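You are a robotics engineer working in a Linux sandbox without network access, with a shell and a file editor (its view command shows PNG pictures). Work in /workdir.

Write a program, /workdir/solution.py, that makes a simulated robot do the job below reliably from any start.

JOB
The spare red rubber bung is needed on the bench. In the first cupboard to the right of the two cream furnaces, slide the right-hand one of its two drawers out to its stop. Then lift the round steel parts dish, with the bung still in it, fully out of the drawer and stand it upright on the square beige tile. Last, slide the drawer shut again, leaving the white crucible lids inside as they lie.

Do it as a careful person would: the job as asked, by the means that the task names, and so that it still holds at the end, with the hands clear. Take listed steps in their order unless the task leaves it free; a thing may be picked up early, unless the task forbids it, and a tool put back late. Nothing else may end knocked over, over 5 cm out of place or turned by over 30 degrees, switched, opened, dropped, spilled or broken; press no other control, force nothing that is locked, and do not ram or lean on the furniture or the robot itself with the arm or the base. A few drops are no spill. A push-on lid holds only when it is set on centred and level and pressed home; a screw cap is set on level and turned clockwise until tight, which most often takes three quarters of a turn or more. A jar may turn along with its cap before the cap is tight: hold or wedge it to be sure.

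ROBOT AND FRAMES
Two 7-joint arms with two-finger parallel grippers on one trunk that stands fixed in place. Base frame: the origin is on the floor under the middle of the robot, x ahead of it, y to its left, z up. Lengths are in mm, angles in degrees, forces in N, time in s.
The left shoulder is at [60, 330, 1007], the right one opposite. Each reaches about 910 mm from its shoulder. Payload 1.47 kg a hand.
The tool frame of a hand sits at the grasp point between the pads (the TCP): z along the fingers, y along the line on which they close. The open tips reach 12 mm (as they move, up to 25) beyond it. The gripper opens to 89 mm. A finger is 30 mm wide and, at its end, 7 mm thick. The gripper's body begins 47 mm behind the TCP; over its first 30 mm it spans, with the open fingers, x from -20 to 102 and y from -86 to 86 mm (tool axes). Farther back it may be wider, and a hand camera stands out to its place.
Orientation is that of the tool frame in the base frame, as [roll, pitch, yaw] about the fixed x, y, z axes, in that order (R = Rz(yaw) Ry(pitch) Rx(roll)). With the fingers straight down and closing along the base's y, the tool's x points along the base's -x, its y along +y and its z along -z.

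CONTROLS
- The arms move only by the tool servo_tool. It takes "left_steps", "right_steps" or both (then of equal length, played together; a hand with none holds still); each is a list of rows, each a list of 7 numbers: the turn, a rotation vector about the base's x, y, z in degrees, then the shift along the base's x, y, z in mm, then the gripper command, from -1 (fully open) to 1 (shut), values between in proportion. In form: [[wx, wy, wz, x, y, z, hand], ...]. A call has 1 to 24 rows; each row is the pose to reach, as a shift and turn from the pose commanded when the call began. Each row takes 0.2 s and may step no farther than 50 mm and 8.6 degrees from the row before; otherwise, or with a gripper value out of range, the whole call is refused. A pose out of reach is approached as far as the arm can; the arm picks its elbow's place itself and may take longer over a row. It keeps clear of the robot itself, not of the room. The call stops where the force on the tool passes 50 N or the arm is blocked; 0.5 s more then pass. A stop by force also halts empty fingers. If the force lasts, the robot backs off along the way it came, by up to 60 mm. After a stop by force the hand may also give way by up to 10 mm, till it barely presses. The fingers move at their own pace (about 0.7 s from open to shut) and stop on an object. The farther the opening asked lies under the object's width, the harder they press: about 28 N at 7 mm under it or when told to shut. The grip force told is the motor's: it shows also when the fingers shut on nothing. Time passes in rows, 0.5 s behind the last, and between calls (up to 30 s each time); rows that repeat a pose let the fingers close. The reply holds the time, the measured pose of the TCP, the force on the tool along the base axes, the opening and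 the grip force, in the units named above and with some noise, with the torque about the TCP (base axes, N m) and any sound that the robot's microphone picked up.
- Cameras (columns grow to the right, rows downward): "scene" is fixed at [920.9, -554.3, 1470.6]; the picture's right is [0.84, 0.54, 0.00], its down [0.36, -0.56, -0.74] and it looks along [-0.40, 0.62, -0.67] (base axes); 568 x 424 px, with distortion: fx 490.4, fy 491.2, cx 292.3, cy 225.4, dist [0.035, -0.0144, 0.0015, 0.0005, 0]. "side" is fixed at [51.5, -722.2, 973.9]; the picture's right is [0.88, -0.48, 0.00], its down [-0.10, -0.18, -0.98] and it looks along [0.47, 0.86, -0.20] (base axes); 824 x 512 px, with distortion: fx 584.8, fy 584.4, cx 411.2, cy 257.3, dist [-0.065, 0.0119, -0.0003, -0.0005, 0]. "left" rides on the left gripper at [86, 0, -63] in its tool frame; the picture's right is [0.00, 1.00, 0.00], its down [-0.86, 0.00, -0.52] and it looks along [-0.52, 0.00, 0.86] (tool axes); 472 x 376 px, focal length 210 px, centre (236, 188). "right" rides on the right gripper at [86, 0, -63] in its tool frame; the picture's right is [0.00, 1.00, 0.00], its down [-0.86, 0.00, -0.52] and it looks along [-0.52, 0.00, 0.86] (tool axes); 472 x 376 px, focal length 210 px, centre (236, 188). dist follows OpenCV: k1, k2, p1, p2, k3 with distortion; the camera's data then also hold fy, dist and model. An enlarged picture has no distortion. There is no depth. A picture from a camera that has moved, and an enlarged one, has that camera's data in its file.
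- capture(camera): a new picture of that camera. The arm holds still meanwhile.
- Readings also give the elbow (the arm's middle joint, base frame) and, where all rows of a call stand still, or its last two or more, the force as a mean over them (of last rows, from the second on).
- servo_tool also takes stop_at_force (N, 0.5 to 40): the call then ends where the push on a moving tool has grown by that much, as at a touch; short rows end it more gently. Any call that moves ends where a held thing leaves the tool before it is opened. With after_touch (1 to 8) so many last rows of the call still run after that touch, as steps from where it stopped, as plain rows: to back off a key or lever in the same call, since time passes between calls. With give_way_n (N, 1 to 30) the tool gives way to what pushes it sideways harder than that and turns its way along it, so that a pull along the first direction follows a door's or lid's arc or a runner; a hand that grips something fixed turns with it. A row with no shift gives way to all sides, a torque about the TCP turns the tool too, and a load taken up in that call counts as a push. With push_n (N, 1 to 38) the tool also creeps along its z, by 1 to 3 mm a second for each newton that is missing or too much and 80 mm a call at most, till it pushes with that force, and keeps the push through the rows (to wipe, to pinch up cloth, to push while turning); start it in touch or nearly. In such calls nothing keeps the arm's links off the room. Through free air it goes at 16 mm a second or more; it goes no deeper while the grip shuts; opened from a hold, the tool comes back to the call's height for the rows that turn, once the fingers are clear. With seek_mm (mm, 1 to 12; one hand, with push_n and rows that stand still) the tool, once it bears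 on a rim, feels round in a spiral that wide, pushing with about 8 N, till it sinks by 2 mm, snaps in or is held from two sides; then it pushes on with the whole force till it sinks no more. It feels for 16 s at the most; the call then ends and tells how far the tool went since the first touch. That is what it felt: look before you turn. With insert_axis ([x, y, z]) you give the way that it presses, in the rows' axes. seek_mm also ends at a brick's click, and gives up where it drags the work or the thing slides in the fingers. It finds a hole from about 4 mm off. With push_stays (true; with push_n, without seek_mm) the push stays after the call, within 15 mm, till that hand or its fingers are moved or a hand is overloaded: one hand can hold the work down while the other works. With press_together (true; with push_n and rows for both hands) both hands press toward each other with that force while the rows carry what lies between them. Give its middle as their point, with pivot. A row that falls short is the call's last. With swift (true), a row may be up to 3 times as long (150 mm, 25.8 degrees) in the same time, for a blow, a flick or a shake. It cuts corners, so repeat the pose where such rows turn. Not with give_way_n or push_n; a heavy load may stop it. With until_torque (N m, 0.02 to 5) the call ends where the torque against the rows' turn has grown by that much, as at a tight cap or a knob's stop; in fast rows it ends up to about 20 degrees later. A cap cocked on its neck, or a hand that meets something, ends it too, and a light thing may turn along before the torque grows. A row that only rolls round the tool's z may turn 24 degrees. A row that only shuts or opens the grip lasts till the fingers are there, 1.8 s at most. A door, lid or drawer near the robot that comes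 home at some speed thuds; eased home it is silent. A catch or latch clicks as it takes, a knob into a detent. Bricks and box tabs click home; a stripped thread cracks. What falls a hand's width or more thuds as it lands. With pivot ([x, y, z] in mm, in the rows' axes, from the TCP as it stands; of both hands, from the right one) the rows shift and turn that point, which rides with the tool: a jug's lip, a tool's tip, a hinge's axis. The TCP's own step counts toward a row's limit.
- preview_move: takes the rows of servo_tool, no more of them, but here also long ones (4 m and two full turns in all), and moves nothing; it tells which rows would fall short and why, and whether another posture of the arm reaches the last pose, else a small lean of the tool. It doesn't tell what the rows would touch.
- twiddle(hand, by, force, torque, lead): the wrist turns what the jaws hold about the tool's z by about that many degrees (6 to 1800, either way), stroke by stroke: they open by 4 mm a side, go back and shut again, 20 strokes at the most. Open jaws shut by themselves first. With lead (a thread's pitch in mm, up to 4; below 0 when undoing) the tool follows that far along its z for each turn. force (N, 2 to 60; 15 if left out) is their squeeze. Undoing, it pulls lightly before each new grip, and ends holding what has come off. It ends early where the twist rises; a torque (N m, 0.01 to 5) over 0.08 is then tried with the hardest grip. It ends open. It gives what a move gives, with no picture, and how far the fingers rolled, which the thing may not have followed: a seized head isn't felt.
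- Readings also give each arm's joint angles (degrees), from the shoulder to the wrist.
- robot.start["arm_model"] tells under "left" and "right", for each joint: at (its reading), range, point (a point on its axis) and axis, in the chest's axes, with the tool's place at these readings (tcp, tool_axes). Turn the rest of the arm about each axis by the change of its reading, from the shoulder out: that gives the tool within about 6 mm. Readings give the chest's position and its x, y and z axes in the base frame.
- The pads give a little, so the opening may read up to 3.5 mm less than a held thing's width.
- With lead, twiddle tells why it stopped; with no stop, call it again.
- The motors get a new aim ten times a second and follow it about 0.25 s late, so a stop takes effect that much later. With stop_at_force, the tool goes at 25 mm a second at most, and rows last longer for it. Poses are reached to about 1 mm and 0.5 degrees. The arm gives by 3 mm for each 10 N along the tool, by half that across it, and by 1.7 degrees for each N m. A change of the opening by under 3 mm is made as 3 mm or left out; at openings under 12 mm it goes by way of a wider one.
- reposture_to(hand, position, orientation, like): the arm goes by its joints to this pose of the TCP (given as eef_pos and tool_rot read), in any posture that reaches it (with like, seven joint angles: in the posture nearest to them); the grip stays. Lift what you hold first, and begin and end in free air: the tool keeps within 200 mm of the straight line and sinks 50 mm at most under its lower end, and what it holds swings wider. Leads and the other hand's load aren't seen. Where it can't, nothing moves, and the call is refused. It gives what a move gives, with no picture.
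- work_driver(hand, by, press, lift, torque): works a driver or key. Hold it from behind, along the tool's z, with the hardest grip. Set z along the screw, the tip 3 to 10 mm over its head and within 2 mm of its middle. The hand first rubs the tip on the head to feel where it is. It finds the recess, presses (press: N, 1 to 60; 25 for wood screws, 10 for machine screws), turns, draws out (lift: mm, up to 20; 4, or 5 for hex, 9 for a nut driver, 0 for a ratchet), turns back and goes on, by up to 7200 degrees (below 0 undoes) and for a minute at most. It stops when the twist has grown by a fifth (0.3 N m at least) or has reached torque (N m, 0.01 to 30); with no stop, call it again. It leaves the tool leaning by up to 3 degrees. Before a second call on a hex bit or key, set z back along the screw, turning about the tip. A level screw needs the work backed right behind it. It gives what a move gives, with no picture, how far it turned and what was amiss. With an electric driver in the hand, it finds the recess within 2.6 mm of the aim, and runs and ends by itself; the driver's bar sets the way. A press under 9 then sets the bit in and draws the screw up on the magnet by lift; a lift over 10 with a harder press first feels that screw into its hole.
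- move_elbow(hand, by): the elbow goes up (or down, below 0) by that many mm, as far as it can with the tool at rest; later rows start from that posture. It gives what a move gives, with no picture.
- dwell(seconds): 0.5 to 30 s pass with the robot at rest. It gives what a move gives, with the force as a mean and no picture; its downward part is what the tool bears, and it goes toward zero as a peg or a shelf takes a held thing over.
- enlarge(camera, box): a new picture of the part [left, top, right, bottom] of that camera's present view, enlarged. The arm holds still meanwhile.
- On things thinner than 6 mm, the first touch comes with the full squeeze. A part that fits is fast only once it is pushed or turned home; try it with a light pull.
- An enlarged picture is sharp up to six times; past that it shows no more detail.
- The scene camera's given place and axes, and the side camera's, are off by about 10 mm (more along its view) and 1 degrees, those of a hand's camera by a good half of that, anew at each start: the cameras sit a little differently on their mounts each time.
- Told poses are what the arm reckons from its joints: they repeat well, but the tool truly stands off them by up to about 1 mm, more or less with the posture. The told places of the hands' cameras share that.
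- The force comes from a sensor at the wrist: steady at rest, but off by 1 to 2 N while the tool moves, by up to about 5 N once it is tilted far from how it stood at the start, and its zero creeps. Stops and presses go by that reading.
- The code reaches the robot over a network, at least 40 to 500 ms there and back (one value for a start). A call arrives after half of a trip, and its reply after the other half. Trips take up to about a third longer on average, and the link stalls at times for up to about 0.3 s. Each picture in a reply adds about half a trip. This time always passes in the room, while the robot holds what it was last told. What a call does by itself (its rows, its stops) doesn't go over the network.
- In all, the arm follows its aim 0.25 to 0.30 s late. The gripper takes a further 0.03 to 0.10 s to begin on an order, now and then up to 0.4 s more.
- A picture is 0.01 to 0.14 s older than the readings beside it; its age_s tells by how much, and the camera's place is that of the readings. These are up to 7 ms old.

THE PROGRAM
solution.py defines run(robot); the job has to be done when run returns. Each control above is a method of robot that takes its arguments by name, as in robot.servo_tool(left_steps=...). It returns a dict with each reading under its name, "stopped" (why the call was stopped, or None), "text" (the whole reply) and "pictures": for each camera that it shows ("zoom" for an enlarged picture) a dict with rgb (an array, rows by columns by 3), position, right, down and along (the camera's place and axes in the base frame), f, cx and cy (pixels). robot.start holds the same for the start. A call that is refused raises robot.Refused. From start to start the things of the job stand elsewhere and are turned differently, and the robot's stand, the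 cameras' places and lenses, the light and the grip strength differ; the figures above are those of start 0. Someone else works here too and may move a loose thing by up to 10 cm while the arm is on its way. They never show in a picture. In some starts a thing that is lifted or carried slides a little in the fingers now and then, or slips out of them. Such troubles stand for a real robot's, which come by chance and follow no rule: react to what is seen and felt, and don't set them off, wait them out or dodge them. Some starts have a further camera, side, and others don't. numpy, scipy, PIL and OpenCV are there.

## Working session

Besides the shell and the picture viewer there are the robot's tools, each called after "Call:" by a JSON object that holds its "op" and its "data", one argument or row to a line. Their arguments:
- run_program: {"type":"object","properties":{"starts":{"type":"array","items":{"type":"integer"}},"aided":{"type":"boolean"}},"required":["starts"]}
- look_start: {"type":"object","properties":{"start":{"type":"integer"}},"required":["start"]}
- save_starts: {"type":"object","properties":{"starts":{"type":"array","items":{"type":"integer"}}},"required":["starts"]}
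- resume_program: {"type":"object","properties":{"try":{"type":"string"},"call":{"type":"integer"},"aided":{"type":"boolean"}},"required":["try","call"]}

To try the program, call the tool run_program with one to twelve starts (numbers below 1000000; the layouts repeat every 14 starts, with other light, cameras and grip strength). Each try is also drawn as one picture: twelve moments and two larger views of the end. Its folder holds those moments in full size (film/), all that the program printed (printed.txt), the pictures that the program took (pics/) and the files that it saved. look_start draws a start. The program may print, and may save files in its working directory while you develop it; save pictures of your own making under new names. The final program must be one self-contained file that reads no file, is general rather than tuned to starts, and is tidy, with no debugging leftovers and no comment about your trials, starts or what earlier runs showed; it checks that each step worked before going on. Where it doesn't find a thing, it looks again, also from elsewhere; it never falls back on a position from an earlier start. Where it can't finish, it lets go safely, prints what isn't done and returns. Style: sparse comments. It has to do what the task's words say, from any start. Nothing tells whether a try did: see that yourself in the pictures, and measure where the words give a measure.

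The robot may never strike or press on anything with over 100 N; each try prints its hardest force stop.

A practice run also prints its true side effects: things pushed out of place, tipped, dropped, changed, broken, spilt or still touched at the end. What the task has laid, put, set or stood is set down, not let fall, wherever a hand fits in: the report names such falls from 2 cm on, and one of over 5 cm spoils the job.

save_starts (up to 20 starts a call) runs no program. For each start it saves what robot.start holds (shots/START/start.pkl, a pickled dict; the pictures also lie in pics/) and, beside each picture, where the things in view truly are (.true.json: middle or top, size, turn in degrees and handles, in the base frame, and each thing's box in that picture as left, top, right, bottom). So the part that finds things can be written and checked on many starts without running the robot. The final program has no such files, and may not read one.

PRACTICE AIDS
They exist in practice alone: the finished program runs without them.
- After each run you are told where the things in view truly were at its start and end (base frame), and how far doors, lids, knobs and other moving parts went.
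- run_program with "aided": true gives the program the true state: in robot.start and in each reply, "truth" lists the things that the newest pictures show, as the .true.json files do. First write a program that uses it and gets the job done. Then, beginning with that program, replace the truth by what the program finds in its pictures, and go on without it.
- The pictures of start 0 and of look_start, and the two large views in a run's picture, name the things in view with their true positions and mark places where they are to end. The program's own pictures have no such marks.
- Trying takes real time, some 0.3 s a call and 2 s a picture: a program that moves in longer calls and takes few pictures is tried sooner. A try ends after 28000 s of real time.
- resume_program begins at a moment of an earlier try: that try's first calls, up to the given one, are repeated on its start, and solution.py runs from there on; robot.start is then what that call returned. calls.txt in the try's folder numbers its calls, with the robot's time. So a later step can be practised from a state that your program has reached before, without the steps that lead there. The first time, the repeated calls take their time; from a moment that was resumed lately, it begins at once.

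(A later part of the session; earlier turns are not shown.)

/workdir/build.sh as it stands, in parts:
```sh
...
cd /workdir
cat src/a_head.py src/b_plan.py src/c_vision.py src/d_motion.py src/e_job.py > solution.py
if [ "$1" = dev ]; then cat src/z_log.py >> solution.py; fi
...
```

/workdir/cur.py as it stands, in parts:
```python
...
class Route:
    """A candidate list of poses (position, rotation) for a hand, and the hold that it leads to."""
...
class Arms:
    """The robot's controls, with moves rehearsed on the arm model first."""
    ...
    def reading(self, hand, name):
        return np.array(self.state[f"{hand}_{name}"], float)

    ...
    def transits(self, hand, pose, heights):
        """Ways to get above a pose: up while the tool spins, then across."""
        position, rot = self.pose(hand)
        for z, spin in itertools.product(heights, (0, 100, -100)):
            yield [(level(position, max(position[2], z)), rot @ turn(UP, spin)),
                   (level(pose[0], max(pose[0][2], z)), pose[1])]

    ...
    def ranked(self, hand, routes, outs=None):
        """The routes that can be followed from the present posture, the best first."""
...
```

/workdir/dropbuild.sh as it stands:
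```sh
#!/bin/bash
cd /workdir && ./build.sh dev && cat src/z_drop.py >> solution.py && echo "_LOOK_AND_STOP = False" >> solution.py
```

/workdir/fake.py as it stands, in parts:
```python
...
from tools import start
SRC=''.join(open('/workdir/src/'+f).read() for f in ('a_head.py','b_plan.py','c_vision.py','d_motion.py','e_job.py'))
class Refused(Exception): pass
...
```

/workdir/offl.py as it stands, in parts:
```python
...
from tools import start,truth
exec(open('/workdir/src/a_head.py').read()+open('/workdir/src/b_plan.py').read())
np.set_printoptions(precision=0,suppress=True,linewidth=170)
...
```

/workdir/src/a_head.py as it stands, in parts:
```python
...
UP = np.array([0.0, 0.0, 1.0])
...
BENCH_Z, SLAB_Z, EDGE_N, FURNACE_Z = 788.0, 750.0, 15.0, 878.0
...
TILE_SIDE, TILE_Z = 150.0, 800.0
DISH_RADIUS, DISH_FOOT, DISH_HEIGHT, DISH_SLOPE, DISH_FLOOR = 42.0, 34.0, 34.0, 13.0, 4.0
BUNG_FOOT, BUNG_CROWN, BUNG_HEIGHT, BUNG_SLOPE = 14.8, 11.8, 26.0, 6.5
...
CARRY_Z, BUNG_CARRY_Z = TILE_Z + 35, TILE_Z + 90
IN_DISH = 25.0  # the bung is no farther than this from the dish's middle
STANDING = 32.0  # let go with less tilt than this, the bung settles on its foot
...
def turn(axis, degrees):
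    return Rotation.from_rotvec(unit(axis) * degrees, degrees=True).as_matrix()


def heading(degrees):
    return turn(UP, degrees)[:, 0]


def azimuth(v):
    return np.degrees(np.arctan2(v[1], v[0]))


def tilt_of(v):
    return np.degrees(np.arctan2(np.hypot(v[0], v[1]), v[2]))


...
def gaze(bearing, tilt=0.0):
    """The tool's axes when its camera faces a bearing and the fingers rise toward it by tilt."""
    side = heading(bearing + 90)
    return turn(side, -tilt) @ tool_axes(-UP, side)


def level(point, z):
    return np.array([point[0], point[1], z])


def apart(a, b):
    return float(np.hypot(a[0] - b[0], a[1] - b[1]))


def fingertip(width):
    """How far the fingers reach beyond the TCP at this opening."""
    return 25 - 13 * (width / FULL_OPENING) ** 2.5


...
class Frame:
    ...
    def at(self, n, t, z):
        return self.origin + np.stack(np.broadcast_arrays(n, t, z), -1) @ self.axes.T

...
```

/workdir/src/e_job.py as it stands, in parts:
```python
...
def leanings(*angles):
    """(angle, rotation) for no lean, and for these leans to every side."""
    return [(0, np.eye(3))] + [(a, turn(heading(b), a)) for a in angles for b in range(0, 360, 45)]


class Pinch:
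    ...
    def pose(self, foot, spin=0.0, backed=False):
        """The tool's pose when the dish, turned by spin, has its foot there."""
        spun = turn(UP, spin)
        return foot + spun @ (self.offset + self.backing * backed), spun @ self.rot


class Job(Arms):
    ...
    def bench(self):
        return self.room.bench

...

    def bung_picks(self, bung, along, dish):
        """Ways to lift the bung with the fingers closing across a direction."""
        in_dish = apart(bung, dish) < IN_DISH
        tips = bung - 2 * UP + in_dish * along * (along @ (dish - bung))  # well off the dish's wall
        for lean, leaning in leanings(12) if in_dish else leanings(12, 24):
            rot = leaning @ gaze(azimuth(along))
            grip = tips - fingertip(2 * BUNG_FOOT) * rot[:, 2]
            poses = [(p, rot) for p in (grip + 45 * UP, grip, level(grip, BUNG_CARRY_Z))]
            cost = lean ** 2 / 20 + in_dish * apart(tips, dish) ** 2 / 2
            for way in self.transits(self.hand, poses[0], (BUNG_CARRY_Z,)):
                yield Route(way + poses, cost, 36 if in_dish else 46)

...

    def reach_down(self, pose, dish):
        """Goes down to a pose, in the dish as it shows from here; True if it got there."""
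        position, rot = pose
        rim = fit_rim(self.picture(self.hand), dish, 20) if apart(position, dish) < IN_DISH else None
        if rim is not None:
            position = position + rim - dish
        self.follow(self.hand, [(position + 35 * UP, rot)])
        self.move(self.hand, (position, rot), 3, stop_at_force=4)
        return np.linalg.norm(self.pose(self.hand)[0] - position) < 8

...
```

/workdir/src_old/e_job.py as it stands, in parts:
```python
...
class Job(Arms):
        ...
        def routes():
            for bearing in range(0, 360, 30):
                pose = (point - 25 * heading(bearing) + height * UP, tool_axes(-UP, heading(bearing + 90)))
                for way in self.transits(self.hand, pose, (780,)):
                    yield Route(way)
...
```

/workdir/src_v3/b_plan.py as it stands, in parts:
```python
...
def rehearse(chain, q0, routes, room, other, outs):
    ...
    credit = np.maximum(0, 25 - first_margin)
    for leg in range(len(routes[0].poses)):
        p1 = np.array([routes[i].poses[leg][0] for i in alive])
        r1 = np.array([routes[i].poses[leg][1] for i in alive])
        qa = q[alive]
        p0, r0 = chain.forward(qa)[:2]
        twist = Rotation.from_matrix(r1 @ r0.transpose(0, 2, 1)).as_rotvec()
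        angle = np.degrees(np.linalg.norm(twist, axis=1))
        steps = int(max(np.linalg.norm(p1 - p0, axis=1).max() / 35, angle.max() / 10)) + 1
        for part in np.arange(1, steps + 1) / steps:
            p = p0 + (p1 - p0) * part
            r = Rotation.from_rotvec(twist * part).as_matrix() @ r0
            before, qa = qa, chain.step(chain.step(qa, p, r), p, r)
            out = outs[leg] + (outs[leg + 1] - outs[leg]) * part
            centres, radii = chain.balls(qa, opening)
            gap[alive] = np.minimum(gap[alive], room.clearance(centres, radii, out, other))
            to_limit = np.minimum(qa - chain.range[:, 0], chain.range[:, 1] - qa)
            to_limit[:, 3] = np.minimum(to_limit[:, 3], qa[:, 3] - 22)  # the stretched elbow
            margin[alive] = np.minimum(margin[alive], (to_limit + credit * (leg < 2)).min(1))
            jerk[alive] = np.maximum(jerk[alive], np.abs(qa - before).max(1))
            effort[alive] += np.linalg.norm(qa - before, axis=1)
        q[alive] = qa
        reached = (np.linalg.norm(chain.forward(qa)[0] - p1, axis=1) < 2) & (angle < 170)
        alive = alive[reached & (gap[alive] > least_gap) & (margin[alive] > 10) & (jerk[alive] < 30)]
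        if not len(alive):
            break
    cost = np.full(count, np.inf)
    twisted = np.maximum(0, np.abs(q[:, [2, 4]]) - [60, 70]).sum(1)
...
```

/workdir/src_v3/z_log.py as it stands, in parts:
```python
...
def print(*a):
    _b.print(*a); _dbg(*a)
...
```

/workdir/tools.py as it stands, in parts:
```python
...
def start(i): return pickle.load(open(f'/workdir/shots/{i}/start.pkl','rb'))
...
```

```bash
cd /workdir && python3 - <<'E'
p='src/e_job.py'; s=open(p).read()
a=s.index('    def bung_picks(self'); b=s.index('    def reach_down')
new='''    def bung_picks(self, bung, bearing, tilt, dish):
        """Ways to lift the bung with the fingers closing across a bearing."""
        in_dish, along = apart(bung, dish) < IN_DISH, heading(bearing)
        tips = bung - 2 * UP + in_dish * along * (along @ (dish - bung))  # well off the dish's wall
        for lean, leaning in leanings(12) if in_dish else leanings(12, 24):
            rot = leaning @ gaze(bearing, tilt)
            grip = tips - fingertip(2 * BUNG_FOOT) * rot[:, 2]
            poses = [(p, rot) for p in (grip + 45 * UP, grip, level(grip, BUNG_CARRY_Z))]
            cost = lean ** 2 / 20 + in_dish * apart(tips, dish) ** 2 / 2
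            for way in self.transits(self.hand, poses[0], (BUNG_CARRY_Z,)):
                yield Route(way + poses, cost, 36 if in_dish else 46)

    def bung_set_downs(self, axis, closing, dish):
        """(cost, turn, place): a standing bung goes into the dish, a fallen one onto the bench."""
        spins = [turn(UP, a) for a in range(0, 360, 45)]
        if tilt_of(axis) < STANDING:
            for spin, (lean, leaning) in itertools.product(spins, leanings(12, 24)):
                yield lean, leaning @ spin, dish + DISH_FLOOR * UP
            return
        for tip, t, spin in itertools.product((0, 35, 75, -75), range(-250, 251, 100), spins):
            turned = spin @ turn(closing, tip)
            stands = tilt_of(turned @ axis) < STANDING
            place = self.bench.at(60 if stands else 120, t, BENCH_Z)  # a tipped hand overhangs the edge
            if min(apart(place, self.tile.origin), apart(place, dish)) < TILE_SIDE:
                continue
            if stands:
                yield 0, turned, place
            elif abs(tilt_of(turned @ axis) - 90 - BUNG_SLOPE) < 15:  # best with its crown to the edge
                yield 150 + 25 * (turned @ axis) @ self.bench.n, turned, place

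    def bung_routes(self, bung, axis, dish):
        grips = [(quarter, 0) for quarter in range(0, 360, 90)]
        if abs(axis[2]) < 0.5 and apart(bung, dish) > IN_DISH:
            grips += [(0, -40), (180, 35)]
        for quarter, tilt in grips:
            picks = self.bung_picks(bung, azimuth(axis) + quarter, tilt, dish)
            for pick in self.ranked(self.hand, list(picks))[:3]:
                grip, rot = pick.poses[3]
                for cost, turned, place in self.bung_set_downs(axis, rot[:, 1], dish):
                    down = place + BUNG_HEIGHT / 2 * UP + turned @ (grip - bung)
                    poses = [(p, turned @ rot) for p in (level(down, BUNG_CARRY_Z), down)]
                    yield Route(pick.poses + poses, pick.cost + cost, pick.opening)

'''
s=s[:a]+new+s[b:]
open(p,'w').write(s)
E
time timeout 570 python3 fake.py fall 0 50 2 | sed -E "s/'first': [0-9]+, //; s/Not done: standing the dish on the tile, shutting the drawer, drawing the hand back//; s/'//g"
```

```text
0 OK  0 (-582,-64) 12 (117,-26) (126,-128) 100.0 (96,336,(-9,-7)) {off: 0, events: [slip, set96, set21, set12], gap: 13, reach: 703, calls: 112}
1 OK  -45 (-682,-14) 6 (148,159) (132,-80) 640.0 (96,9,(3,-5)) {off: 0, events: [slip, set96, set21, set0], gap: 25, reach: 663, calls: 111}
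2 OK  0 (-632,-64) 5 (121,24) (158,-75) 100.0 (96,152,(-9,4)) {off: 0, events: [slip, set95, set21, set0], gap: 30, reach: 734, calls: 111}
3 OK  45 (-682,-14) 3 (153,116) (120,-105) 640.0 (96,265,(-8,4)) {off: 17, events: [slip, set22, set0], gap: 13, reach: 563, calls: 84}
4 OK  45 (-482,336) 10 (158,144) (149,-63) 100.0 (96,354,(-11,5)) {off: 0, events: [slip, set21, set0], gap: 29, reach: 528, calls: 98}
5 OK  0 (-632,-14) 11 (262,27) (115,-95) 640.0 (96,359,(-1,0)) {off: 0, events: [slip, set95, set21, set0], gap: 30, reach: 883, calls: 113}
6 OK  -45 (-682,-14) 6 (217,44) (184,-72) 100.0 (96,44,((78.0),(10.0))) {off: 0, events: [slip, set21, set23], gap: 15, reach: 671, calls: 101}
7 OK  0 (-632,-64) 5 (294,167) (124,-89) 640.0 (96,185,(1,0)) {off: 0, events: [slip, set22, set0], gap: 15, reach: 872, calls: 97}
8 OK  0 (-632,-14) 11 (202,127) (108,-123) 640.0 (96,172,(-5,2)) {off: 0, events: [slip, set21, set0], gap: 16, reach: 797, calls: 99}
9 BAD -45 (-682,-14) 6 (288,125) (104,-100) 100.0 (96,157,(9,-11)) {off: 0, msg: The dish stands on the tile with the bung in it, and the drawer is shut.\nNot done: standing the bung up again after its fall., events: [slip, elbow, change_hands, elbow, elbow, change_hands, elbow, elbow, change_hands, elbow, elbow, elbow, elbow, elbow, change_hands, elbow, elbow], gap: 14, reach: 769, calls: 89}
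10 BAD 0 (-582,-64) 12 (357,0) (147,-90) 100.0 (96,344,(-5,-12)) {off: 566, msg:  (neither arm has a clear way)., events: [elbow, change_hands, elbow], gap: 32, reach: 918, calls: 26}
11 BAD 45 (-682,-14) 3 (288,-24) (119,-62) 100.0 (52,223,(2,1)) {off: 0, msg: Not done: shutting the drawer, drawing the hand back (neither arm has a clear way)., events: [slip, elbow, change_hands, elbow, elbow, change_hands, elbow, set17, set0, elbow, change_hands, elbow], gap: 20, reach: 723, calls: 84}
12 OK  45 (-482,336) 10 (162,5) (114,-114) 640.0 (96,308,((-29.0),(62.0))) {off: 0, events: [slip, set23, elbow, change_hands, elbow, set0], gap: 30, reach: 639, calls: 98}
13 OK  0 (-582,-64) 12 (105,152) (183,-84) 100.0 (52,294,(6,3)) {off: 0, events: [slip, set17, set0], gap: 21, reach: 637, calls: 97}
14 OK  45 (-682,-14) 3 (319,142) (120,-104) 100.0 (52,206,(1,-11)) {off: 0, events: [slip, elbow, change_hands, elbow, elbow, change_hands, elbow, set17, set0], gap: 15, reach: 726, calls: 104}
15 BAD 0 (-682,-64) 13 (210,-21) (152,-89) 640.0 (52,351,(-1,-5)) {off: 34, msg: The dish stands on the tile with the bung in it, and the drawer is shut.\nNot done: standing the bung up again after its fall., events: [slip, elbow, change_hands, elbow], gap: 30, reach: 880, calls: 65}
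16 BAD 45 (-482,336) 10 (133,39) (155,-94) 100.0 (180,288,(9,-9)) {off: 0, msg: The dish stands on the tile with the bung in it, and the drawer is shut.\nNot done: standing the bung up again after its fall., events: [slip, elbow, change_hands, elbow, elbow, change_hands, elbow], gap: 32, reach: 594, calls: 77}
17 OK  0 (-632,-14) 11 (275,43) (124,-81) 100.0 (96,5,(-8,4)) {off: 9, events: [slip, set21, set12], gap: 13, reach: 890, calls: 100}
18 OK  0 (-682,-64) 13 (190,-13) (182,-75) 100.0 (52,44,(-5,-7)) {off: 0, events: [slip, set16, set0], gap: 30, reach: 859, calls: 101}
19 BAD 45 (-482,336) 10 (188,-17) (131,-69) 640.0 (180,329,(2,-8)) {off: 27, msg: The dish stands on the tile with the bung in it, and the drawer is shut.\nNot done: standing the bung up again after its fall., events: [slip, elbow, change_hands, elbow], gap: 32, reach: 672, calls: 61}
20 BAD 0 (-682,-64) 13 (142,74) (111,-127) 100.0 (180,161,(12,9)) {off: 12, msg: The dish stands on the tile with the bung in it, and the drawer is shut.\nNot done: standing the bung up again after its fall., events: [slip, elbow, change_hands, elbow, elbow, change_hands, elbow], gap: 30, reach: 788, calls: 81}
21 BAD 0 (-632,-64) 5 (321,-12) (156,-60) 100.0 (52,243,(-1,1)) {off: 510, msg:  (neither arm has a clear way)., events: [elbow, change_hands, elbow], gap: 32, reach: 935, calls: 26}
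22 OK  0 (-582,-64) 12 (132,100) (116,-118) 100.0 (96,199,(7,-10)) {off: 0, events: [slip, set96, set21, set12], gap: 10, reach: 675, calls: 111}
23 OK  45 (-482,436) 14 (144,-7) (158,-65) 100.0 (96,169,(2,11)) {off: 0, events: [slip, set22, set11], gap: 22, reach: 724, calls: 98}
24 OK  -45 (-682,-14) 6 (280,71) (151,-75) 100.0 (52,295,(1,-1)) {off: 0, events: [slip, set17, set12], gap: 15, reach: 740, calls: 98}
25 OK  45 (-482,336) 10 (171,43) (108,-88) 100.0 (52,81,(12,-1)) {off: 0, events: [slip, set17, set11], gap: 14, reach: 613, calls: 97}
26 BAD 0 (-582,-64) 12 (125,112) (170,-75) 100.0 (180,63,(-2,-2)) {off: 0, msg: The dish stands on the tile with the bung in it, and the drawer is shut.\nNot done: standing the bung up again after its fall., events: [slip, elbow, change_hands, elbow, elbow, change_hands, elbow], gap: 15, reach: 665, calls: 77}
27 OK  45 (-482,436) 14 (141,34) (126,-98) 100.0 (96,339,(1,4)) {off: 0, events: [slip, set96, set22, elbow, change_hands, elbow, set0], gap: 12, reach: 687, calls: 114}
28 BAD 0 (-682,-64) 13 (127,162) (119,-127) 640.0 (180,53,(-9,-1)) {off: 0, msg: The dish stands on the tile with the bung in it, and the drawer is shut.\nNot done: standing the bung up again after its fall., events: [slip, elbow, change_hands, elbow, elbow, change_hands, elbow, elbow, change_hands, elbow], gap: 30, reach: 756, calls: 82}
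29 OK  45 (-482,336) 10 (220,-25) (126,-67) 100.0 (96,227,(13,-1)) {off: 0, events: [slip, set96, set21, set11], gap: 21, reach: 697, calls: 111}
30 OK  45 (-482,436) 2 (133,88) (168,-64) 100.0 (96,212,(5,4)) {off: 0, events: [slip, set23, set0], gap: 14, reach: 637, calls: 97}
31 BAD 45 (-482,336) 10 (310,64) (160,-93) 100.0 (180,108,(3,1)) {off: 0, msg: The dish stands on the tile with the bung in it, and the drawer is shut.\nNot done: standing the bung up again after its fall., events: [slip, elbow, change_hands, elbow, elbow, change_hands, elbow, elbow, change_hands, elbow], gap: 30, reach: 693, calls: 78}
32 OK  45 (-482,336) 10 (309,136) (143,-83) 640.0 (96,147,(-11,-8)) {off: 0, events: [slip, set95, set21, set0], gap: 30, reach: 647, calls: 110}
33 OK  45 (-482,336) 10 (270,10) (147,-86) 100.0 (96,5,(4,3)) {off: 0, events: [slip, set22, set0], gap: 17, reach: 703, calls: 98}
34 BAD 45 (-482,436) 0 (179,100) (145,-67) 100.0 (180,347,(6,-5)) {off: 0, msg: The dish stands on the tile with the bung in it, and the drawer is shut.\nNot done: standing the bung up again after its fall., events: [slip, elbow, change_hands, elbow, elbow, change_hands, elbow], gap: 32, reach: 653, calls: 78}
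35 OK  45 (-482,436) 4 (390,159) (129,-117) 100.0 (96,325,(10,-7)) {off: 0, events: [slip, elbow, change_hands, elbow, set22, set0, elbow, change_hands, elbow], gap: 13, reach: 758, calls: 99}
36 OK  -45 (-682,-14) 6 (377,50) (160,-77) 100.0 (96,51,(-13,-3)) {off: 0, events: [slip, set23, set24], gap: 24, reach: 824, calls: 99}
37 OK  45 (-682,-14) 3 (126,110) (132,-79) 100.0 (96,38,(1,0)) {off: 0, events: [slip, set21, set0], gap: 15, reach: 536, calls: 98}
38 OK  45 (-682,-14) 3 (324,96) (179,-93) 100.0 (96,174,((-68.0),(48.0))) {off: 0, events: [slip, set24, set0], gap: 14, reach: 735, calls: 99}
39 OK  0 (-682,-64) 13 (146,31) (152,-67) 100.0 (96,239,(2,3)) {off: 0, events: [slip, set94, set21, set0], gap: 27, reach: 803, calls: 115}
40 OK  45 (-482,336) 10 (392,-18) (105,-118) 100.0 (96,263,((-64.0),(48.0))) {off: 0, events: [slip, set96, set21, set12], gap: 15, reach: 809, calls: 110}
41 OK  0 (-632,-14) 11 (143,135) (173,-82) 640.0 (96,223,(-9,-1)) {off: 0, events: [slip, set22, set0], gap: 14, reach: 737, calls: 86}
42 OK  45 (-482,436) 15 (366,109) (115,-60) 100.0 (52,162,(0,-2)) {off: 0, events: [slip, set86, set21, set11], gap: 11, reach: 772, calls: 110}
43 OK  45 (-482,336) 10 (111,137) (153,-87) 100.0 (96,162,(0,-4)) {off: 0, events: [slip, set21, set0], gap: 15, reach: 503, calls: 98}
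44 OK  0 (-632,-64) 5 (208,105) (155,-61) 100.0 (96,257,((44.0),(87.0))) {off: 0, events: [slip, set21, set0], gap: 30, reach: 797, calls: 97}
45 BAD 45 (-482,336) 10 (286,51) (159,-73) 640.0 (180,347,(-1,-8)) {off: 0, msg: The dish stands on the tile with the bung in it, and the drawer is shut.\nNot done: standing the bung up again after its fall., events: [slip, elbow, change_hands, elbow, elbow, change_hands, elbow, elbow, change_hands, elbow], gap: 32, reach: 685, calls: 79}
46 OK  45 (-482,336) 10 (188,94) (179,-92) 100.0 (96,269,(-8,-8)) {off: 0, events: [slip, set23, set0], gap: 12, reach: 585, calls: 97}
47 BAD 45 (-482,436) 15 (246,-9) (182,-83) 640.0 (96,64,(5,-6)) {off: 0, msg: The dish stands on the tile with the bung in it, and the drawer is shut.\nNot done: standing the bung up again after its fall., events: [slip, elbow, change_hands, elbow, elbow, change_hands, elbow, elbow, change_hands, elbow], gap: 30, reach: 780, calls: 84}
48 OK  45 (-682,-14) 3 (261,108) (158,-64) 100.0 (96,75,((-63.0),(44.0))) {off: 0, events: [slip, set23, set0], gap: 18, reach: 671, calls: 99}
49 OK  45 (-482,436) 4 (224,94) (158,-94) 100.0 (52,40,(8,0)) {off: 0, events: [slip, set17, set0], gap: 32, reach: 685, calls: 98}
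36 of 50
real	6m11.903s
user	12m1.049s
sys	0m16.802s
```

```bash
cd /workdir && sed -i 's/place = self.bench.at(60 if stands else 120, t, BENCH_Z)/place = self.bench.at(60 if tip else 120, t, BENCH_Z)/' src/e_job.py && cat > dbgfake.py <<'E'
import sys,fake,numpy as np
fake.SRC+='''
import inspect,sys
_r=Arms.ranked
def _r2(self,hand,routes,outs=None):
    f=_r(self,hand,routes,outs)
    who=inspect.stack(0)[1].function
    if who!='bung_routes': print('PLAN',hand,who,len(routes),'->',len(f),'q',np.round(self.reading(hand,'joint angles')).astype(int),np.round(self.pose(hand)[0]),file=sys.stderr)
    return f
Arms.ranked=_r2
'''
print(fake.job((int(sys.argv[2]),sys.argv[1])))
E
python3 dbgfake.py fall 11 2>&1 | tail -32; python3 -c "
from tools import start
print(start(0)['arm_model']['left']['range'],start(0)['arm_model']['right']['range'])"
```

```text
PLAN right approach 0 -> 0 q [ -13  -29   -2  129   -1   80 -119] [ 379. -416. 1060.]
PLAN right view_from 216 -> 48 q [ -13  -29   -2  129   -1   80 -119] [ 379. -416. 1060.]
PLAN right dish_routes 324 -> 0 q [  43   49   35   75  -29   64 -129] [324. 265. 828.]
PLAN right approach 0 -> 0 q [  43   49   35   75  -29   64 -129] [324. 265. 828.]
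PLAN right dish_routes 324 -> 0 q [  43   49   35   75  -29   64 -129] [324. 265. 828.]
PLAN right approach 0 -> 0 q [  43   49   35   75  -29   64 -129] [324. 265. 828.]
PLAN right park 126 -> 28 q [  43   49   35   75  -29   64 -129] [324. 265. 828.]
PLAN right dish_routes 324 -> 0 q [ -17  -29    1  129    1   80 -121] [ 379. -416. 1060.]
PLAN right approach 0 -> 0 q [ -17  -29    1  129    1   80 -121] [ 379. -416. 1060.]
PLAN left park 126 -> 90 q [  2 -70 -47 124 -47 110  -9] [  60.  660. 1060.]
PLAN left dish_routes 324 -> 34 q [ -4 -64 -48 125 -43 104 -14] [  60.  660. 1060.]
PLAN left approach 238 -> 95 q [ -4 -64 -48 125 -43 104 -14] [  60.  660. 1060.]
PLAN left approach 1 -> 1 q [ -6 -16   2 152  14  53 136] [369. 318. 860.]
PLAN left aim_at_tile 8 -> 8 q [-23  50   1  61 -14  64 -18] [692. 640. 871.]
PLAN left view_from 216 -> 56 q [-22  47   1  59 -13  69 -19] [692. 632. 909.]
PLAN left view_from 216 -> 61 q [-29  28   1  85  -1  42   2] [676. 669. 990.]
PLAN left approach 1152 -> 270 q [-29  28   1  84  -1  43   2] [678. 670. 990.]
PLAN left approach 1 -> 1 q [ -44   49   27   65  -28   60 -152] [690. 675. 890.]
PLAN left view_from 216 -> 71 q [ -35   49   34   68  -12   89 -141] [626. 433. 873.]
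PLAN left approach 1632 -> 440 q [ -39   18   36   96  -11   70 -120] [606. 405. 978.]
PLAN left approach 1 -> 1 q [ -40   29   31   96   -3   61 -101] [621. 434. 890.]
PLAN left view_from 216 -> 56 q [-35  48   7  63   1  59 -31] [688. 679. 889.]
PLAN left view_from 216 -> 56 q [-42  32  12  78   9  50 -37] [673. 679. 990.]
PLAN left approach 180 -> 11 q [-42  32  12  78   9  50 -37] [673. 679. 990.]
PLAN left approach 1 -> 0 q [-17  -9  47 161  14  26 -28] [339. 189. 780.]
PLAN left approach 180 -> 17 q [-17  -9  47 161  14  26 -28] [339. 189. 780.]
PLAN left approach 1 -> 0 q [-17  -9  47 161  14  26 -28] [339. 189. 780.]
PLAN left park 126 -> 105 q [-17  -9  47 161  14  26 -28] [339. 189. 780.]
PLAN left approach 180 -> 0 q [-88 -29  -2 129  -1  80 -59] [  60.  660. 1060.]
PLAN right park 126 -> 68 q [ -17  -29    1  129    1   80 -121] [ 379. -416. 1060.]
PLAN right approach 180 -> 0 q [ -17  -29    1  129    1   80 -121] [ 379. -416. 1060.]
(11, {'facing': 45, 'robot': (-682, -14), 'start': 3, 'tile': (288, -24), 'dish': (119, -62), 'slip': 100.0, 'topple': (52, 223, (2, 1))}, {'ok': np.False_, 'off': 0, 'msg': 'Not done: shutting the drawer, drawing the hand back (neither arm has a clear way).', 'events': ['slip', 'elbow', 'change_hands', 'elbow', 'elbow', 'change_hands', 'elbow', 'set17', 'set0', 'elbow', 'change_hands', 'elbow'], 'gap': 20, 'where': ['move', 'grip_and_slide', 'slide_by_front', 'persist'], 'first': 157, 'reach': 723, 'calls': 84})
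[[-175.0, 175.0], [-116.0, 118.0], [-175.0, 175.0], [-3.0, 181.0], [-175.0, 175.0], [-95.0, 178.0], [-175.0, 175.0]] [[-175.0, 175.0], [-116.0, 118.0], [-175.0, 175.0], [-3.0, 181.0], [-175.0, 175.0], [-95.0, 178.0], [-175.0, 175.0]]
```

```bash
cd /workdir && cat > dbgfake2.py <<'E'
import sys,fake,numpy as np
fake.SRC=fake.SRC.replace("    cost = np.full(count, np.inf)\n","    global LAST; LAST=(gap,margin,jerk,alive,least_gap,leg,q)\n    cost = np.full(count, np.inf)\n")
fake.SRC+='''
import inspect,sys
_r=Arms.ranked
def _r2(self,hand,routes,outs=None):
    f=_r(self,hand,routes,outs)
    who=inspect.stack(0)[1].function
    if who=='approach' and len(routes) in(1,180):
        g,m,j,a,lg,leg,q=LAST; i=routes.index(f[0]) if f else 0
        print('PLAN',hand,who,len(routes),'->',len(f),'q',np.round(self.reading(hand,'joint angles')).astype(int),'gap %.0f margin %.0f jerk %.0f leg %d'%(g[i],m[i],j[i],leg),i,np.round(q[i]),file=sys.stderr)
        if len(routes)>1: print('    ',[(int(k),round(g[k]),round(m[k]),round(j[k])) for k in a][:20],file=sys.stderr)
    return f
Arms.ranked=_r2
'''
print(fake.job((int(sys.argv[2]),sys.argv[1])))
E
python3 dbgfake2.py fall 11 2>&1 | tail -14
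```

```text
PLAN left approach 1 -> 1 q [ -6 -16   2 152  14  53 136] gap 48 margin 25 jerk 11 leg 4 0 [-22.  52.  -1.  64. -13.  60. -18.]
PLAN left approach 1 -> 1 q [ -44   49   27   65  -28   60 -152] gap 52 margin 23 jerk 4 leg 4 0 [ -35.   52.   33.   71.  -13.   83. -141.]
PLAN left approach 1 -> 1 q [ -40   29   31   96   -3   61 -101] gap 55 margin 41 jerk 9 leg 4 0 [-35.  50.   7.  67.   1.  53. -32.]
PLAN left approach 180 -> 11 q [-42  32  12  78   9  50 -37] gap 48 margin 20 jerk 12 leg 5 18 [-41.  19.  39. 139. -25.  29. -27.]
     [(7, 44, 14, 20), (18, 48, 20, 12), (19, 48, 20, 23), (20, 48, 20, 9), (23, 48, 20, 23), (30, 20, 43, 8), (31, 20, 42, 10), (32, 20, 46, 9), (33, 20, 47, 7), (34, 20, 45, 10), (35, 20, 47, 9)]
PLAN left approach 1 -> 0 q [-17  -9  47 161  14  26 -28] gap 78 margin 24 jerk 33 leg 0 0 [-18.  14.  35. 158. -40.  13.  11.]
PLAN left approach 180 -> 17 q [-17  -9  47 161  14  26 -28] gap 48 margin 20 jerk 12 leg 5 18 [-41.  19.  39. 139. -25.  29. -27.]
     [(14, 48, 22, 11), (18, 48, 20, 12), (19, 48, 20, 12), (20, 48, 20, 11), (23, 48, 20, 28), (26, 46, 25, 9), (29, 15, 25, 8), (30, 20, 25, 4), (31, 20, 25, 9), (32, 20, 25, 9), (33, 20, 25, 6), (34, 20, 25, 11), (35, 20, 25, 8), (50, 48, 12, 29), (62, 44, 25, 9), (98, 44, 24, 9), (134, 13, 13, 11)]
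PLAN left approach 1 -> 0 q [-17  -9  47 161  14  26 -28] gap 78 margin 24 jerk 33 leg 0 0 [-18.  14.  35. 158. -40.  13.  11.]
PLAN left approach 180 -> 0 q [-88 -29  -2 129  -1  80 -59] gap -60 margin -0 jerk 13 leg 2 0 [-40. -80.  93. 174. 123.  75.  95.]
     []
PLAN right approach 180 -> 0 q [ -17  -29    1  129    1   80 -121] gap 4 margin 36 jerk 13 leg 4 0 [ 44.  67.  41.  76. -67.  80. -31.]
     []
(11, {'facing': 45, 'robot': (-682, -14), 'start': 3, 'tile': (288, -24), 'dish': (119, -62), 'slip': 100.0, 'topple': (52, 223, (2, 1))}, {'ok': np.False_, 'off': 0, 'msg': 'Not done: shutting the drawer, drawing the hand back (neither arm has a clear way).', 'events': ['slip', 'elbow', 'change_hands', 'elbow', 'elbow', 'change_hands', 'elbow', 'set17', 'set0', 'elbow', 'change_hands', 'elbow'], 'gap': 20, 'where': ['move', 'grip_and_slide', 'slide_by_front', 'persist'], 'first': 157, 'reach': 723, 'calls': 84})
```

```bash
cd /workdir && F='s/.first.: [0-9]+, //; s/Not done: standing the dish on the tile, shutting the drawer, drawing the hand back//; s/'"'"'//g'
(time timeout 280 python3 fake.py known 0 60 2) 2>&1 | sed -E "$F" > before_known.txt; tail -25 before_known.txt
python3 - <<'E'
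p='src/b_plan.py'; s=open(p).read()
s=s.replace('''        steps = int(max(np.linalg.norm(p1 - p0, axis=1).max() / 35, angle.max() / 10)) + 1
''','''        strides = np.maximum(np.linalg.norm(p1 - p0, axis=1) / 35, angle / 10) // 1 + 1
        steps = int(strides.max())
''')
s=s.replace("np.maximum(jerk[alive], np.abs(qa - before).max(1))","np.maximum(jerk[alive], np.abs(qa - before).max(1) * steps / strides)")
open(p,'w').write(s)
E
(time timeout 280 python3 fake.py known 0 60 2) 2>&1 | sed -E "$F" > after_known.txt; tail -25 after_known.txt
```

```text
60 of 60

real	2m21.864s
user	4m28.943s
sys	0m11.868s
60 of 60

real	2m15.615s
user	4m20.233s
sys	0m8.758s
```

```bash
cd /workdir && sed -i "s#open('/workdir/src/'+f)#open(os.environ.get('SRCDIR','/workdir/src')+'/'+f)#" fake.py && rm -rf src_a src_b && cp -r src src_a && cp -r src src_b && cp src_v3/b_plan.py src_b/b_plan.py && cat > offline.sh <<'E'
#!/bin/bash
cd /workdir
for m in "varied 0 150" "trouble 0 100"; do
  SRCDIR=/workdir/src_a python3 fake.py $m 1 > "off_a_${m%% *}.txt" 2>&1 &
  SRCDIR=/workdir/src_b python3 fake.py $m 1 > "off_b_${m%% *}.txt" 2>&1
  wait
done
E
chmod +x offline.sh && (nohup ./offline.sh > /dev/null 2>&1 &) ; ./dropbuild.sh
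```

```text
1255 solution.py
```

Call:
{"op": "run_program", "data": {
  "starts": [0,2,4,8,9,13],
  "aided": true
}}

```text
start 0: the program ran to its end; ended at 289 s after 143 calls; force stops 0; side effects: none; picture: runs/021_start0/film.png
truly, at the start (base frame, mm): right furnace right drawer middle [785.0, 169.0, 576.0], slid to 0.0 (shut 0.0, open 360.0); cooling tile middle [810.0, 414.0, 794.0], turned 13.0 degrees; right furnace latch middle [236.0, 545.0, 1066.0], turned to -0.0 degrees (shut 0.0, open 120.0); spare thermocouple middle [616.0, 622.0, 792.0], turned 35.0 degrees
truly, at the end (base frame, mm): right furnace right drawer middle [785.0, 169.0, 576.0], slid to -0.0 (shut 0.0, open 360.0); steel weighing dish middle [814.0, 417.0, 817.0], turned 110.0 degrees; cooling tile middle [810.0, 414.0, 794.0], turned 13.0 degrees; right furnace latch middle [236.0, 545.0, 1066.0], turned to -0.0 degrees (shut 0.0, open 120.0); spare thermocouple middle [616.0, 622.0, 792.0], turned 35.0 degrees; right furnace door middle [133.0, 710.0, 1073.0], turned to 0.0 degrees (shut 0.0, open 110.0)
truly, parts that move: right furnace right drawer slides from 0 (shut) to 360 (open) mm: 0 at the start, 0 to 360 on the way, -0 at the end; right furnace latch turns from 0 (shut) to 120 (open) degrees: -0 at the start, -0 to -0 on the way, -0 at the end; right furnace cupboard right door turns from 0 (shut) to 105 (open) degrees: 0 at the start, 0 to 0 on the way, 0 at the end; right furnace left drawer slides from 0 (shut) to 360 (open) mm: 0 at the start, 0 to 0 on the way, 0 at the end; right furnace door turns from 0 (shut) to 110 (open) degrees: 0 at the start, 0 to 0 on the way, 0 at the end
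The dish stands on the tile with the bung in it, and the drawer is shut.

start 2: the program ran to its end; ended at 172 s after 93 calls; force stops 0; side effects: none; picture: runs/021_start2/film.png
truly, at the start (base frame, mm): right furnace right drawer middle [785.0, 169.0, 576.0], slid to 0.0 (shut 0.0, open 360.0); cooling tile middle [866.0, 369.0, 794.0], turned 114.0 degrees; right furnace latch middle [236.0, 545.0, 1066.0], turned to -0.0 degrees (shut 0.0, open 120.0)
truly, at the end (base frame, mm): right furnace right drawer middle [785.0, 169.0, 576.0], slid to -0.0 (shut 0.0, open 360.0); steel weighing dish middle [868.0, 369.0, 817.0], turned 101.0 degrees; cooling tile middle [866.0, 369.0, 794.0], turned 114.0 degrees; right furnace latch middle [236.0, 545.0, 1066.0], turned to -0.0 degrees (shut 0.0, open 120.0); spare thermocouple middle [616.0, 622.0, 792.0], turned 35.0 degrees; right furnace door middle [133.0, 710.0, 1073.0], turned to 0.0 degrees (shut 0.0, open 110.0)
truly, parts that move: right furnace right drawer slides from 0 (shut) to 360 (open) mm: 0 at the start, 0 to 360 on the way, -0 at the end; right furnace latch turns from 0 (shut) to 120 (open) degrees: -0 at the start, -0 to -0 on the way, -0 at the end; right furnace cupboard right door turns from 0 (shut) to 105 (open) degrees: 0 at the start, 0 to 0 on the way, 0 at the end; right furnace left drawer slides from 0 (shut) to 360 (open) mm: 0 at the start, 0 to 0 on the way, 0 at the end; right furnace door turns from 0 (shut) to 110 (open) degrees: 0 at the start, 0 to 0 on the way, 0 at the end
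The dish stands on the tile with the bung in it, and the drawer is shut.

start 4: the program ran to its end; ended at 358 s after 193 calls; force stops 0; side effects: bung tipped; bung was pushed out of place; picture: runs/021_start4/film.png
truly, at the start (base frame, mm): right furnace right drawer middle [785.0, 169.0, 576.0], slid to 0.0 (shut 0.0, open 360.0); cooling tile middle [919.0, 337.0, 794.0], turned 40.0 degrees; right furnace latch middle [236.0, 545.0, 1066.0], turned to -0.0 degrees (shut 0.0, open 120.0)
truly, at the end (base frame, mm): right furnace right drawer middle [785.0, 169.0, 576.0], slid to -0.0 (shut 0.0, open 360.0); steel weighing dish middle [920.0, 338.0, 817.0], turned 148.0 degrees; cooling tile middle [919.0, 337.0, 794.0], turned 40.0 degrees; right furnace latch middle [236.0, 545.0, 1066.0], turned to -0.0 degrees (shut 0.0, open 120.0); spare thermocouple middle [616.0, 622.0, 792.0], turned 35.0 degrees; right furnace door middle [133.0, 710.0, 1073.0], turned to 0.0 degrees (shut 0.0, open 110.0)
truly, parts that move: right furnace right drawer slides from 0 (shut) to 360 (open) mm: 0 at the start, 0 to 360 on the way, -0 at the end; right furnace latch turns from 0 (shut) to 120 (open) degrees: -0 at the start, -0 to -0 on the way, -0 at the end; right furnace cupboard right door turns from 0 (shut) to 105 (open) degrees: 0 at the start, 0 to 0 on the way, 0 at the end; right furnace left drawer slides from 0 (shut) to 360 (open) mm: 0 at the start, 0 to 0 on the way, 0 at the end; right furnace door turns from 0 (shut) to 110 (open) degrees: 0 at the start, 0 to 0 on the way, 0 at the end
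The dish stands on the tile with the bung in it, and the drawer is shut.
Not done: standing the bung up again after its fall.

start 8: the program ran to its end; ended at 377 s after 181 calls; force stops 0; side effects: bung tipped; picture: runs/021_start8/film.png
truly, at the start (base frame, mm): right furnace right drawer middle [785.0, 169.0, 576.0], slid to 0.0 (shut 0.0, open 360.0); cooling tile middle [875.0, 286.0, 794.0], turned -101.0 degrees; right furnace latch middle [236.0, 545.0, 1066.0], turned to -0.0 degrees (shut 0.0, open 120.0)
truly, at the end (base frame, mm): right furnace right drawer middle [785.0, 169.0, 576.0], slid to -0.0 (shut 0.0, open 360.0); steel weighing dish middle [878.0, 288.0, 817.0], turned 87.0 degrees; cooling tile middle [875.0, 286.0, 794.0], turned -101.0 degrees; right furnace latch middle [236.0, 545.0, 1066.0], turned to -0.0 degrees (shut 0.0, open 120.0); spare thermocouple middle [616.0, 622.0, 792.0], turned 35.0 degrees; right furnace door middle [133.0, 710.0, 1073.0], turned to 0.0 degrees (shut 0.0, open 110.0)
truly, parts that move: right furnace right drawer slides from 0 (shut) to 360 (open) mm: 0 at the start, 0 to 360 on the way, -0 at the end; right furnace latch turns from 0 (shut) to 120 (open) degrees: -0 at the start, -0 to -0 on the way, -0 at the end; right furnace cupboard right door turns from 0 (shut) to 105 (open) degrees: 0 at the start, 0 to 0 on the way, 0 at the end; right furnace left drawer slides from 0 (shut) to 360 (open) mm: 0 at the start, 0 to 0 on the way, 0 at the end; right furnace door turns from 0 (shut) to 110 (open) degrees: 0 at the start, 0 to 0 on the way, 0 at the end
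The dish stands on the tile with the bung in it, and the drawer is shut.
Not done: standing the bung up again after its fall.

start 9: the program ran to its end; ended at 363 s after 164 calls; force stops 0; side effects: none; picture: runs/021_start9/film.png
truly, at the start (base frame, mm): right furnace right drawer middle [785.0, 169.0, 576.0], slid to 0.0 (shut 0.0, open 360.0); cooling tile middle [775.0, 334.0, 794.0], turned 58.0 degrees; right furnace latch middle [236.0, 545.0, 1066.0], turned to -0.0 degrees (shut 0.0, open 120.0)
truly, at the end (base frame, mm): right furnace right drawer middle [785.0, 169.0, 576.0], slid to -0.0 (shut 0.0, open 360.0); steel weighing dish middle [779.0, 333.0, 817.0], turned 110.0 degrees; cooling tile middle [775.0, 334.0, 794.0], turned 58.0 degrees; right furnace latch middle [236.0, 545.0, 1066.0], turned to -0.0 degrees (shut 0.0, open 120.0); spare thermocouple middle [616.0, 622.0, 792.0], turned 35.0 degrees; right furnace door middle [133.0, 710.0, 1073.0], turned to 0.0 degrees (shut 0.0, open 110.0)
truly, parts that move: right furnace right drawer slides from 0 (shut) to 360 (open) mm: 0 at the start, 0 to 360 on the way, -0 at the end; right furnace latch turns from 0 (shut) to 120 (open) degrees: -0 at the start, -0 to -0 on the way, -0 at the end; right furnace cupboard right door turns from 0 (shut) to 105 (open) degrees: 0 at the start, 0 to 0 on the way, 0 at the end; right furnace left drawer slides from 0 (shut) to 360 (open) mm: 0 at the start, 0 to 0 on the way, 0 at the end; right furnace door turns from 0 (shut) to 110 (open) degrees: 0 at the start, 0 to 0 on the way, 0 at the end
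The dish stands on the tile with the bung in it, and the drawer is shut.

start 13: the program ran to its end; ended at 209 s after 94 calls; force stops 0; side effects: none; picture: runs/021_start13/film.png
truly, at the start (base frame, mm): right furnace right drawer middle [875.0, 64.0, 576.0], slid to 0.0 (shut 0.0, open 360.0); cooling tile middle [909.0, 185.0, 794.0], turned 36.0 degrees
truly, at the end (base frame, mm): right furnace right drawer middle [875.0, 64.0, 576.0], slid to -0.0 (shut 0.0, open 360.0); steel weighing dish middle [912.0, 185.0, 817.0], turned 83.0 degrees; cooling tile middle [909.0, 185.0, 794.0], turned 36.0 degrees
truly, parts that move: right furnace right drawer slides from 0 (shut) to 360 (open) mm: 0 at the start, 0 to 360 on the way, -0 at the end; right furnace cupboard right door turns from 0 (shut) to 105 (open) degrees: 0 at the start, 0 to 0 on the way, 0 at the end; right furnace left drawer slides from 0 (shut) to 360 (open) mm: 0 at the start, 0 to 0 on the way, 0 at the end
The dish stands on the tile with the bung in it, and the drawer is shut.
```

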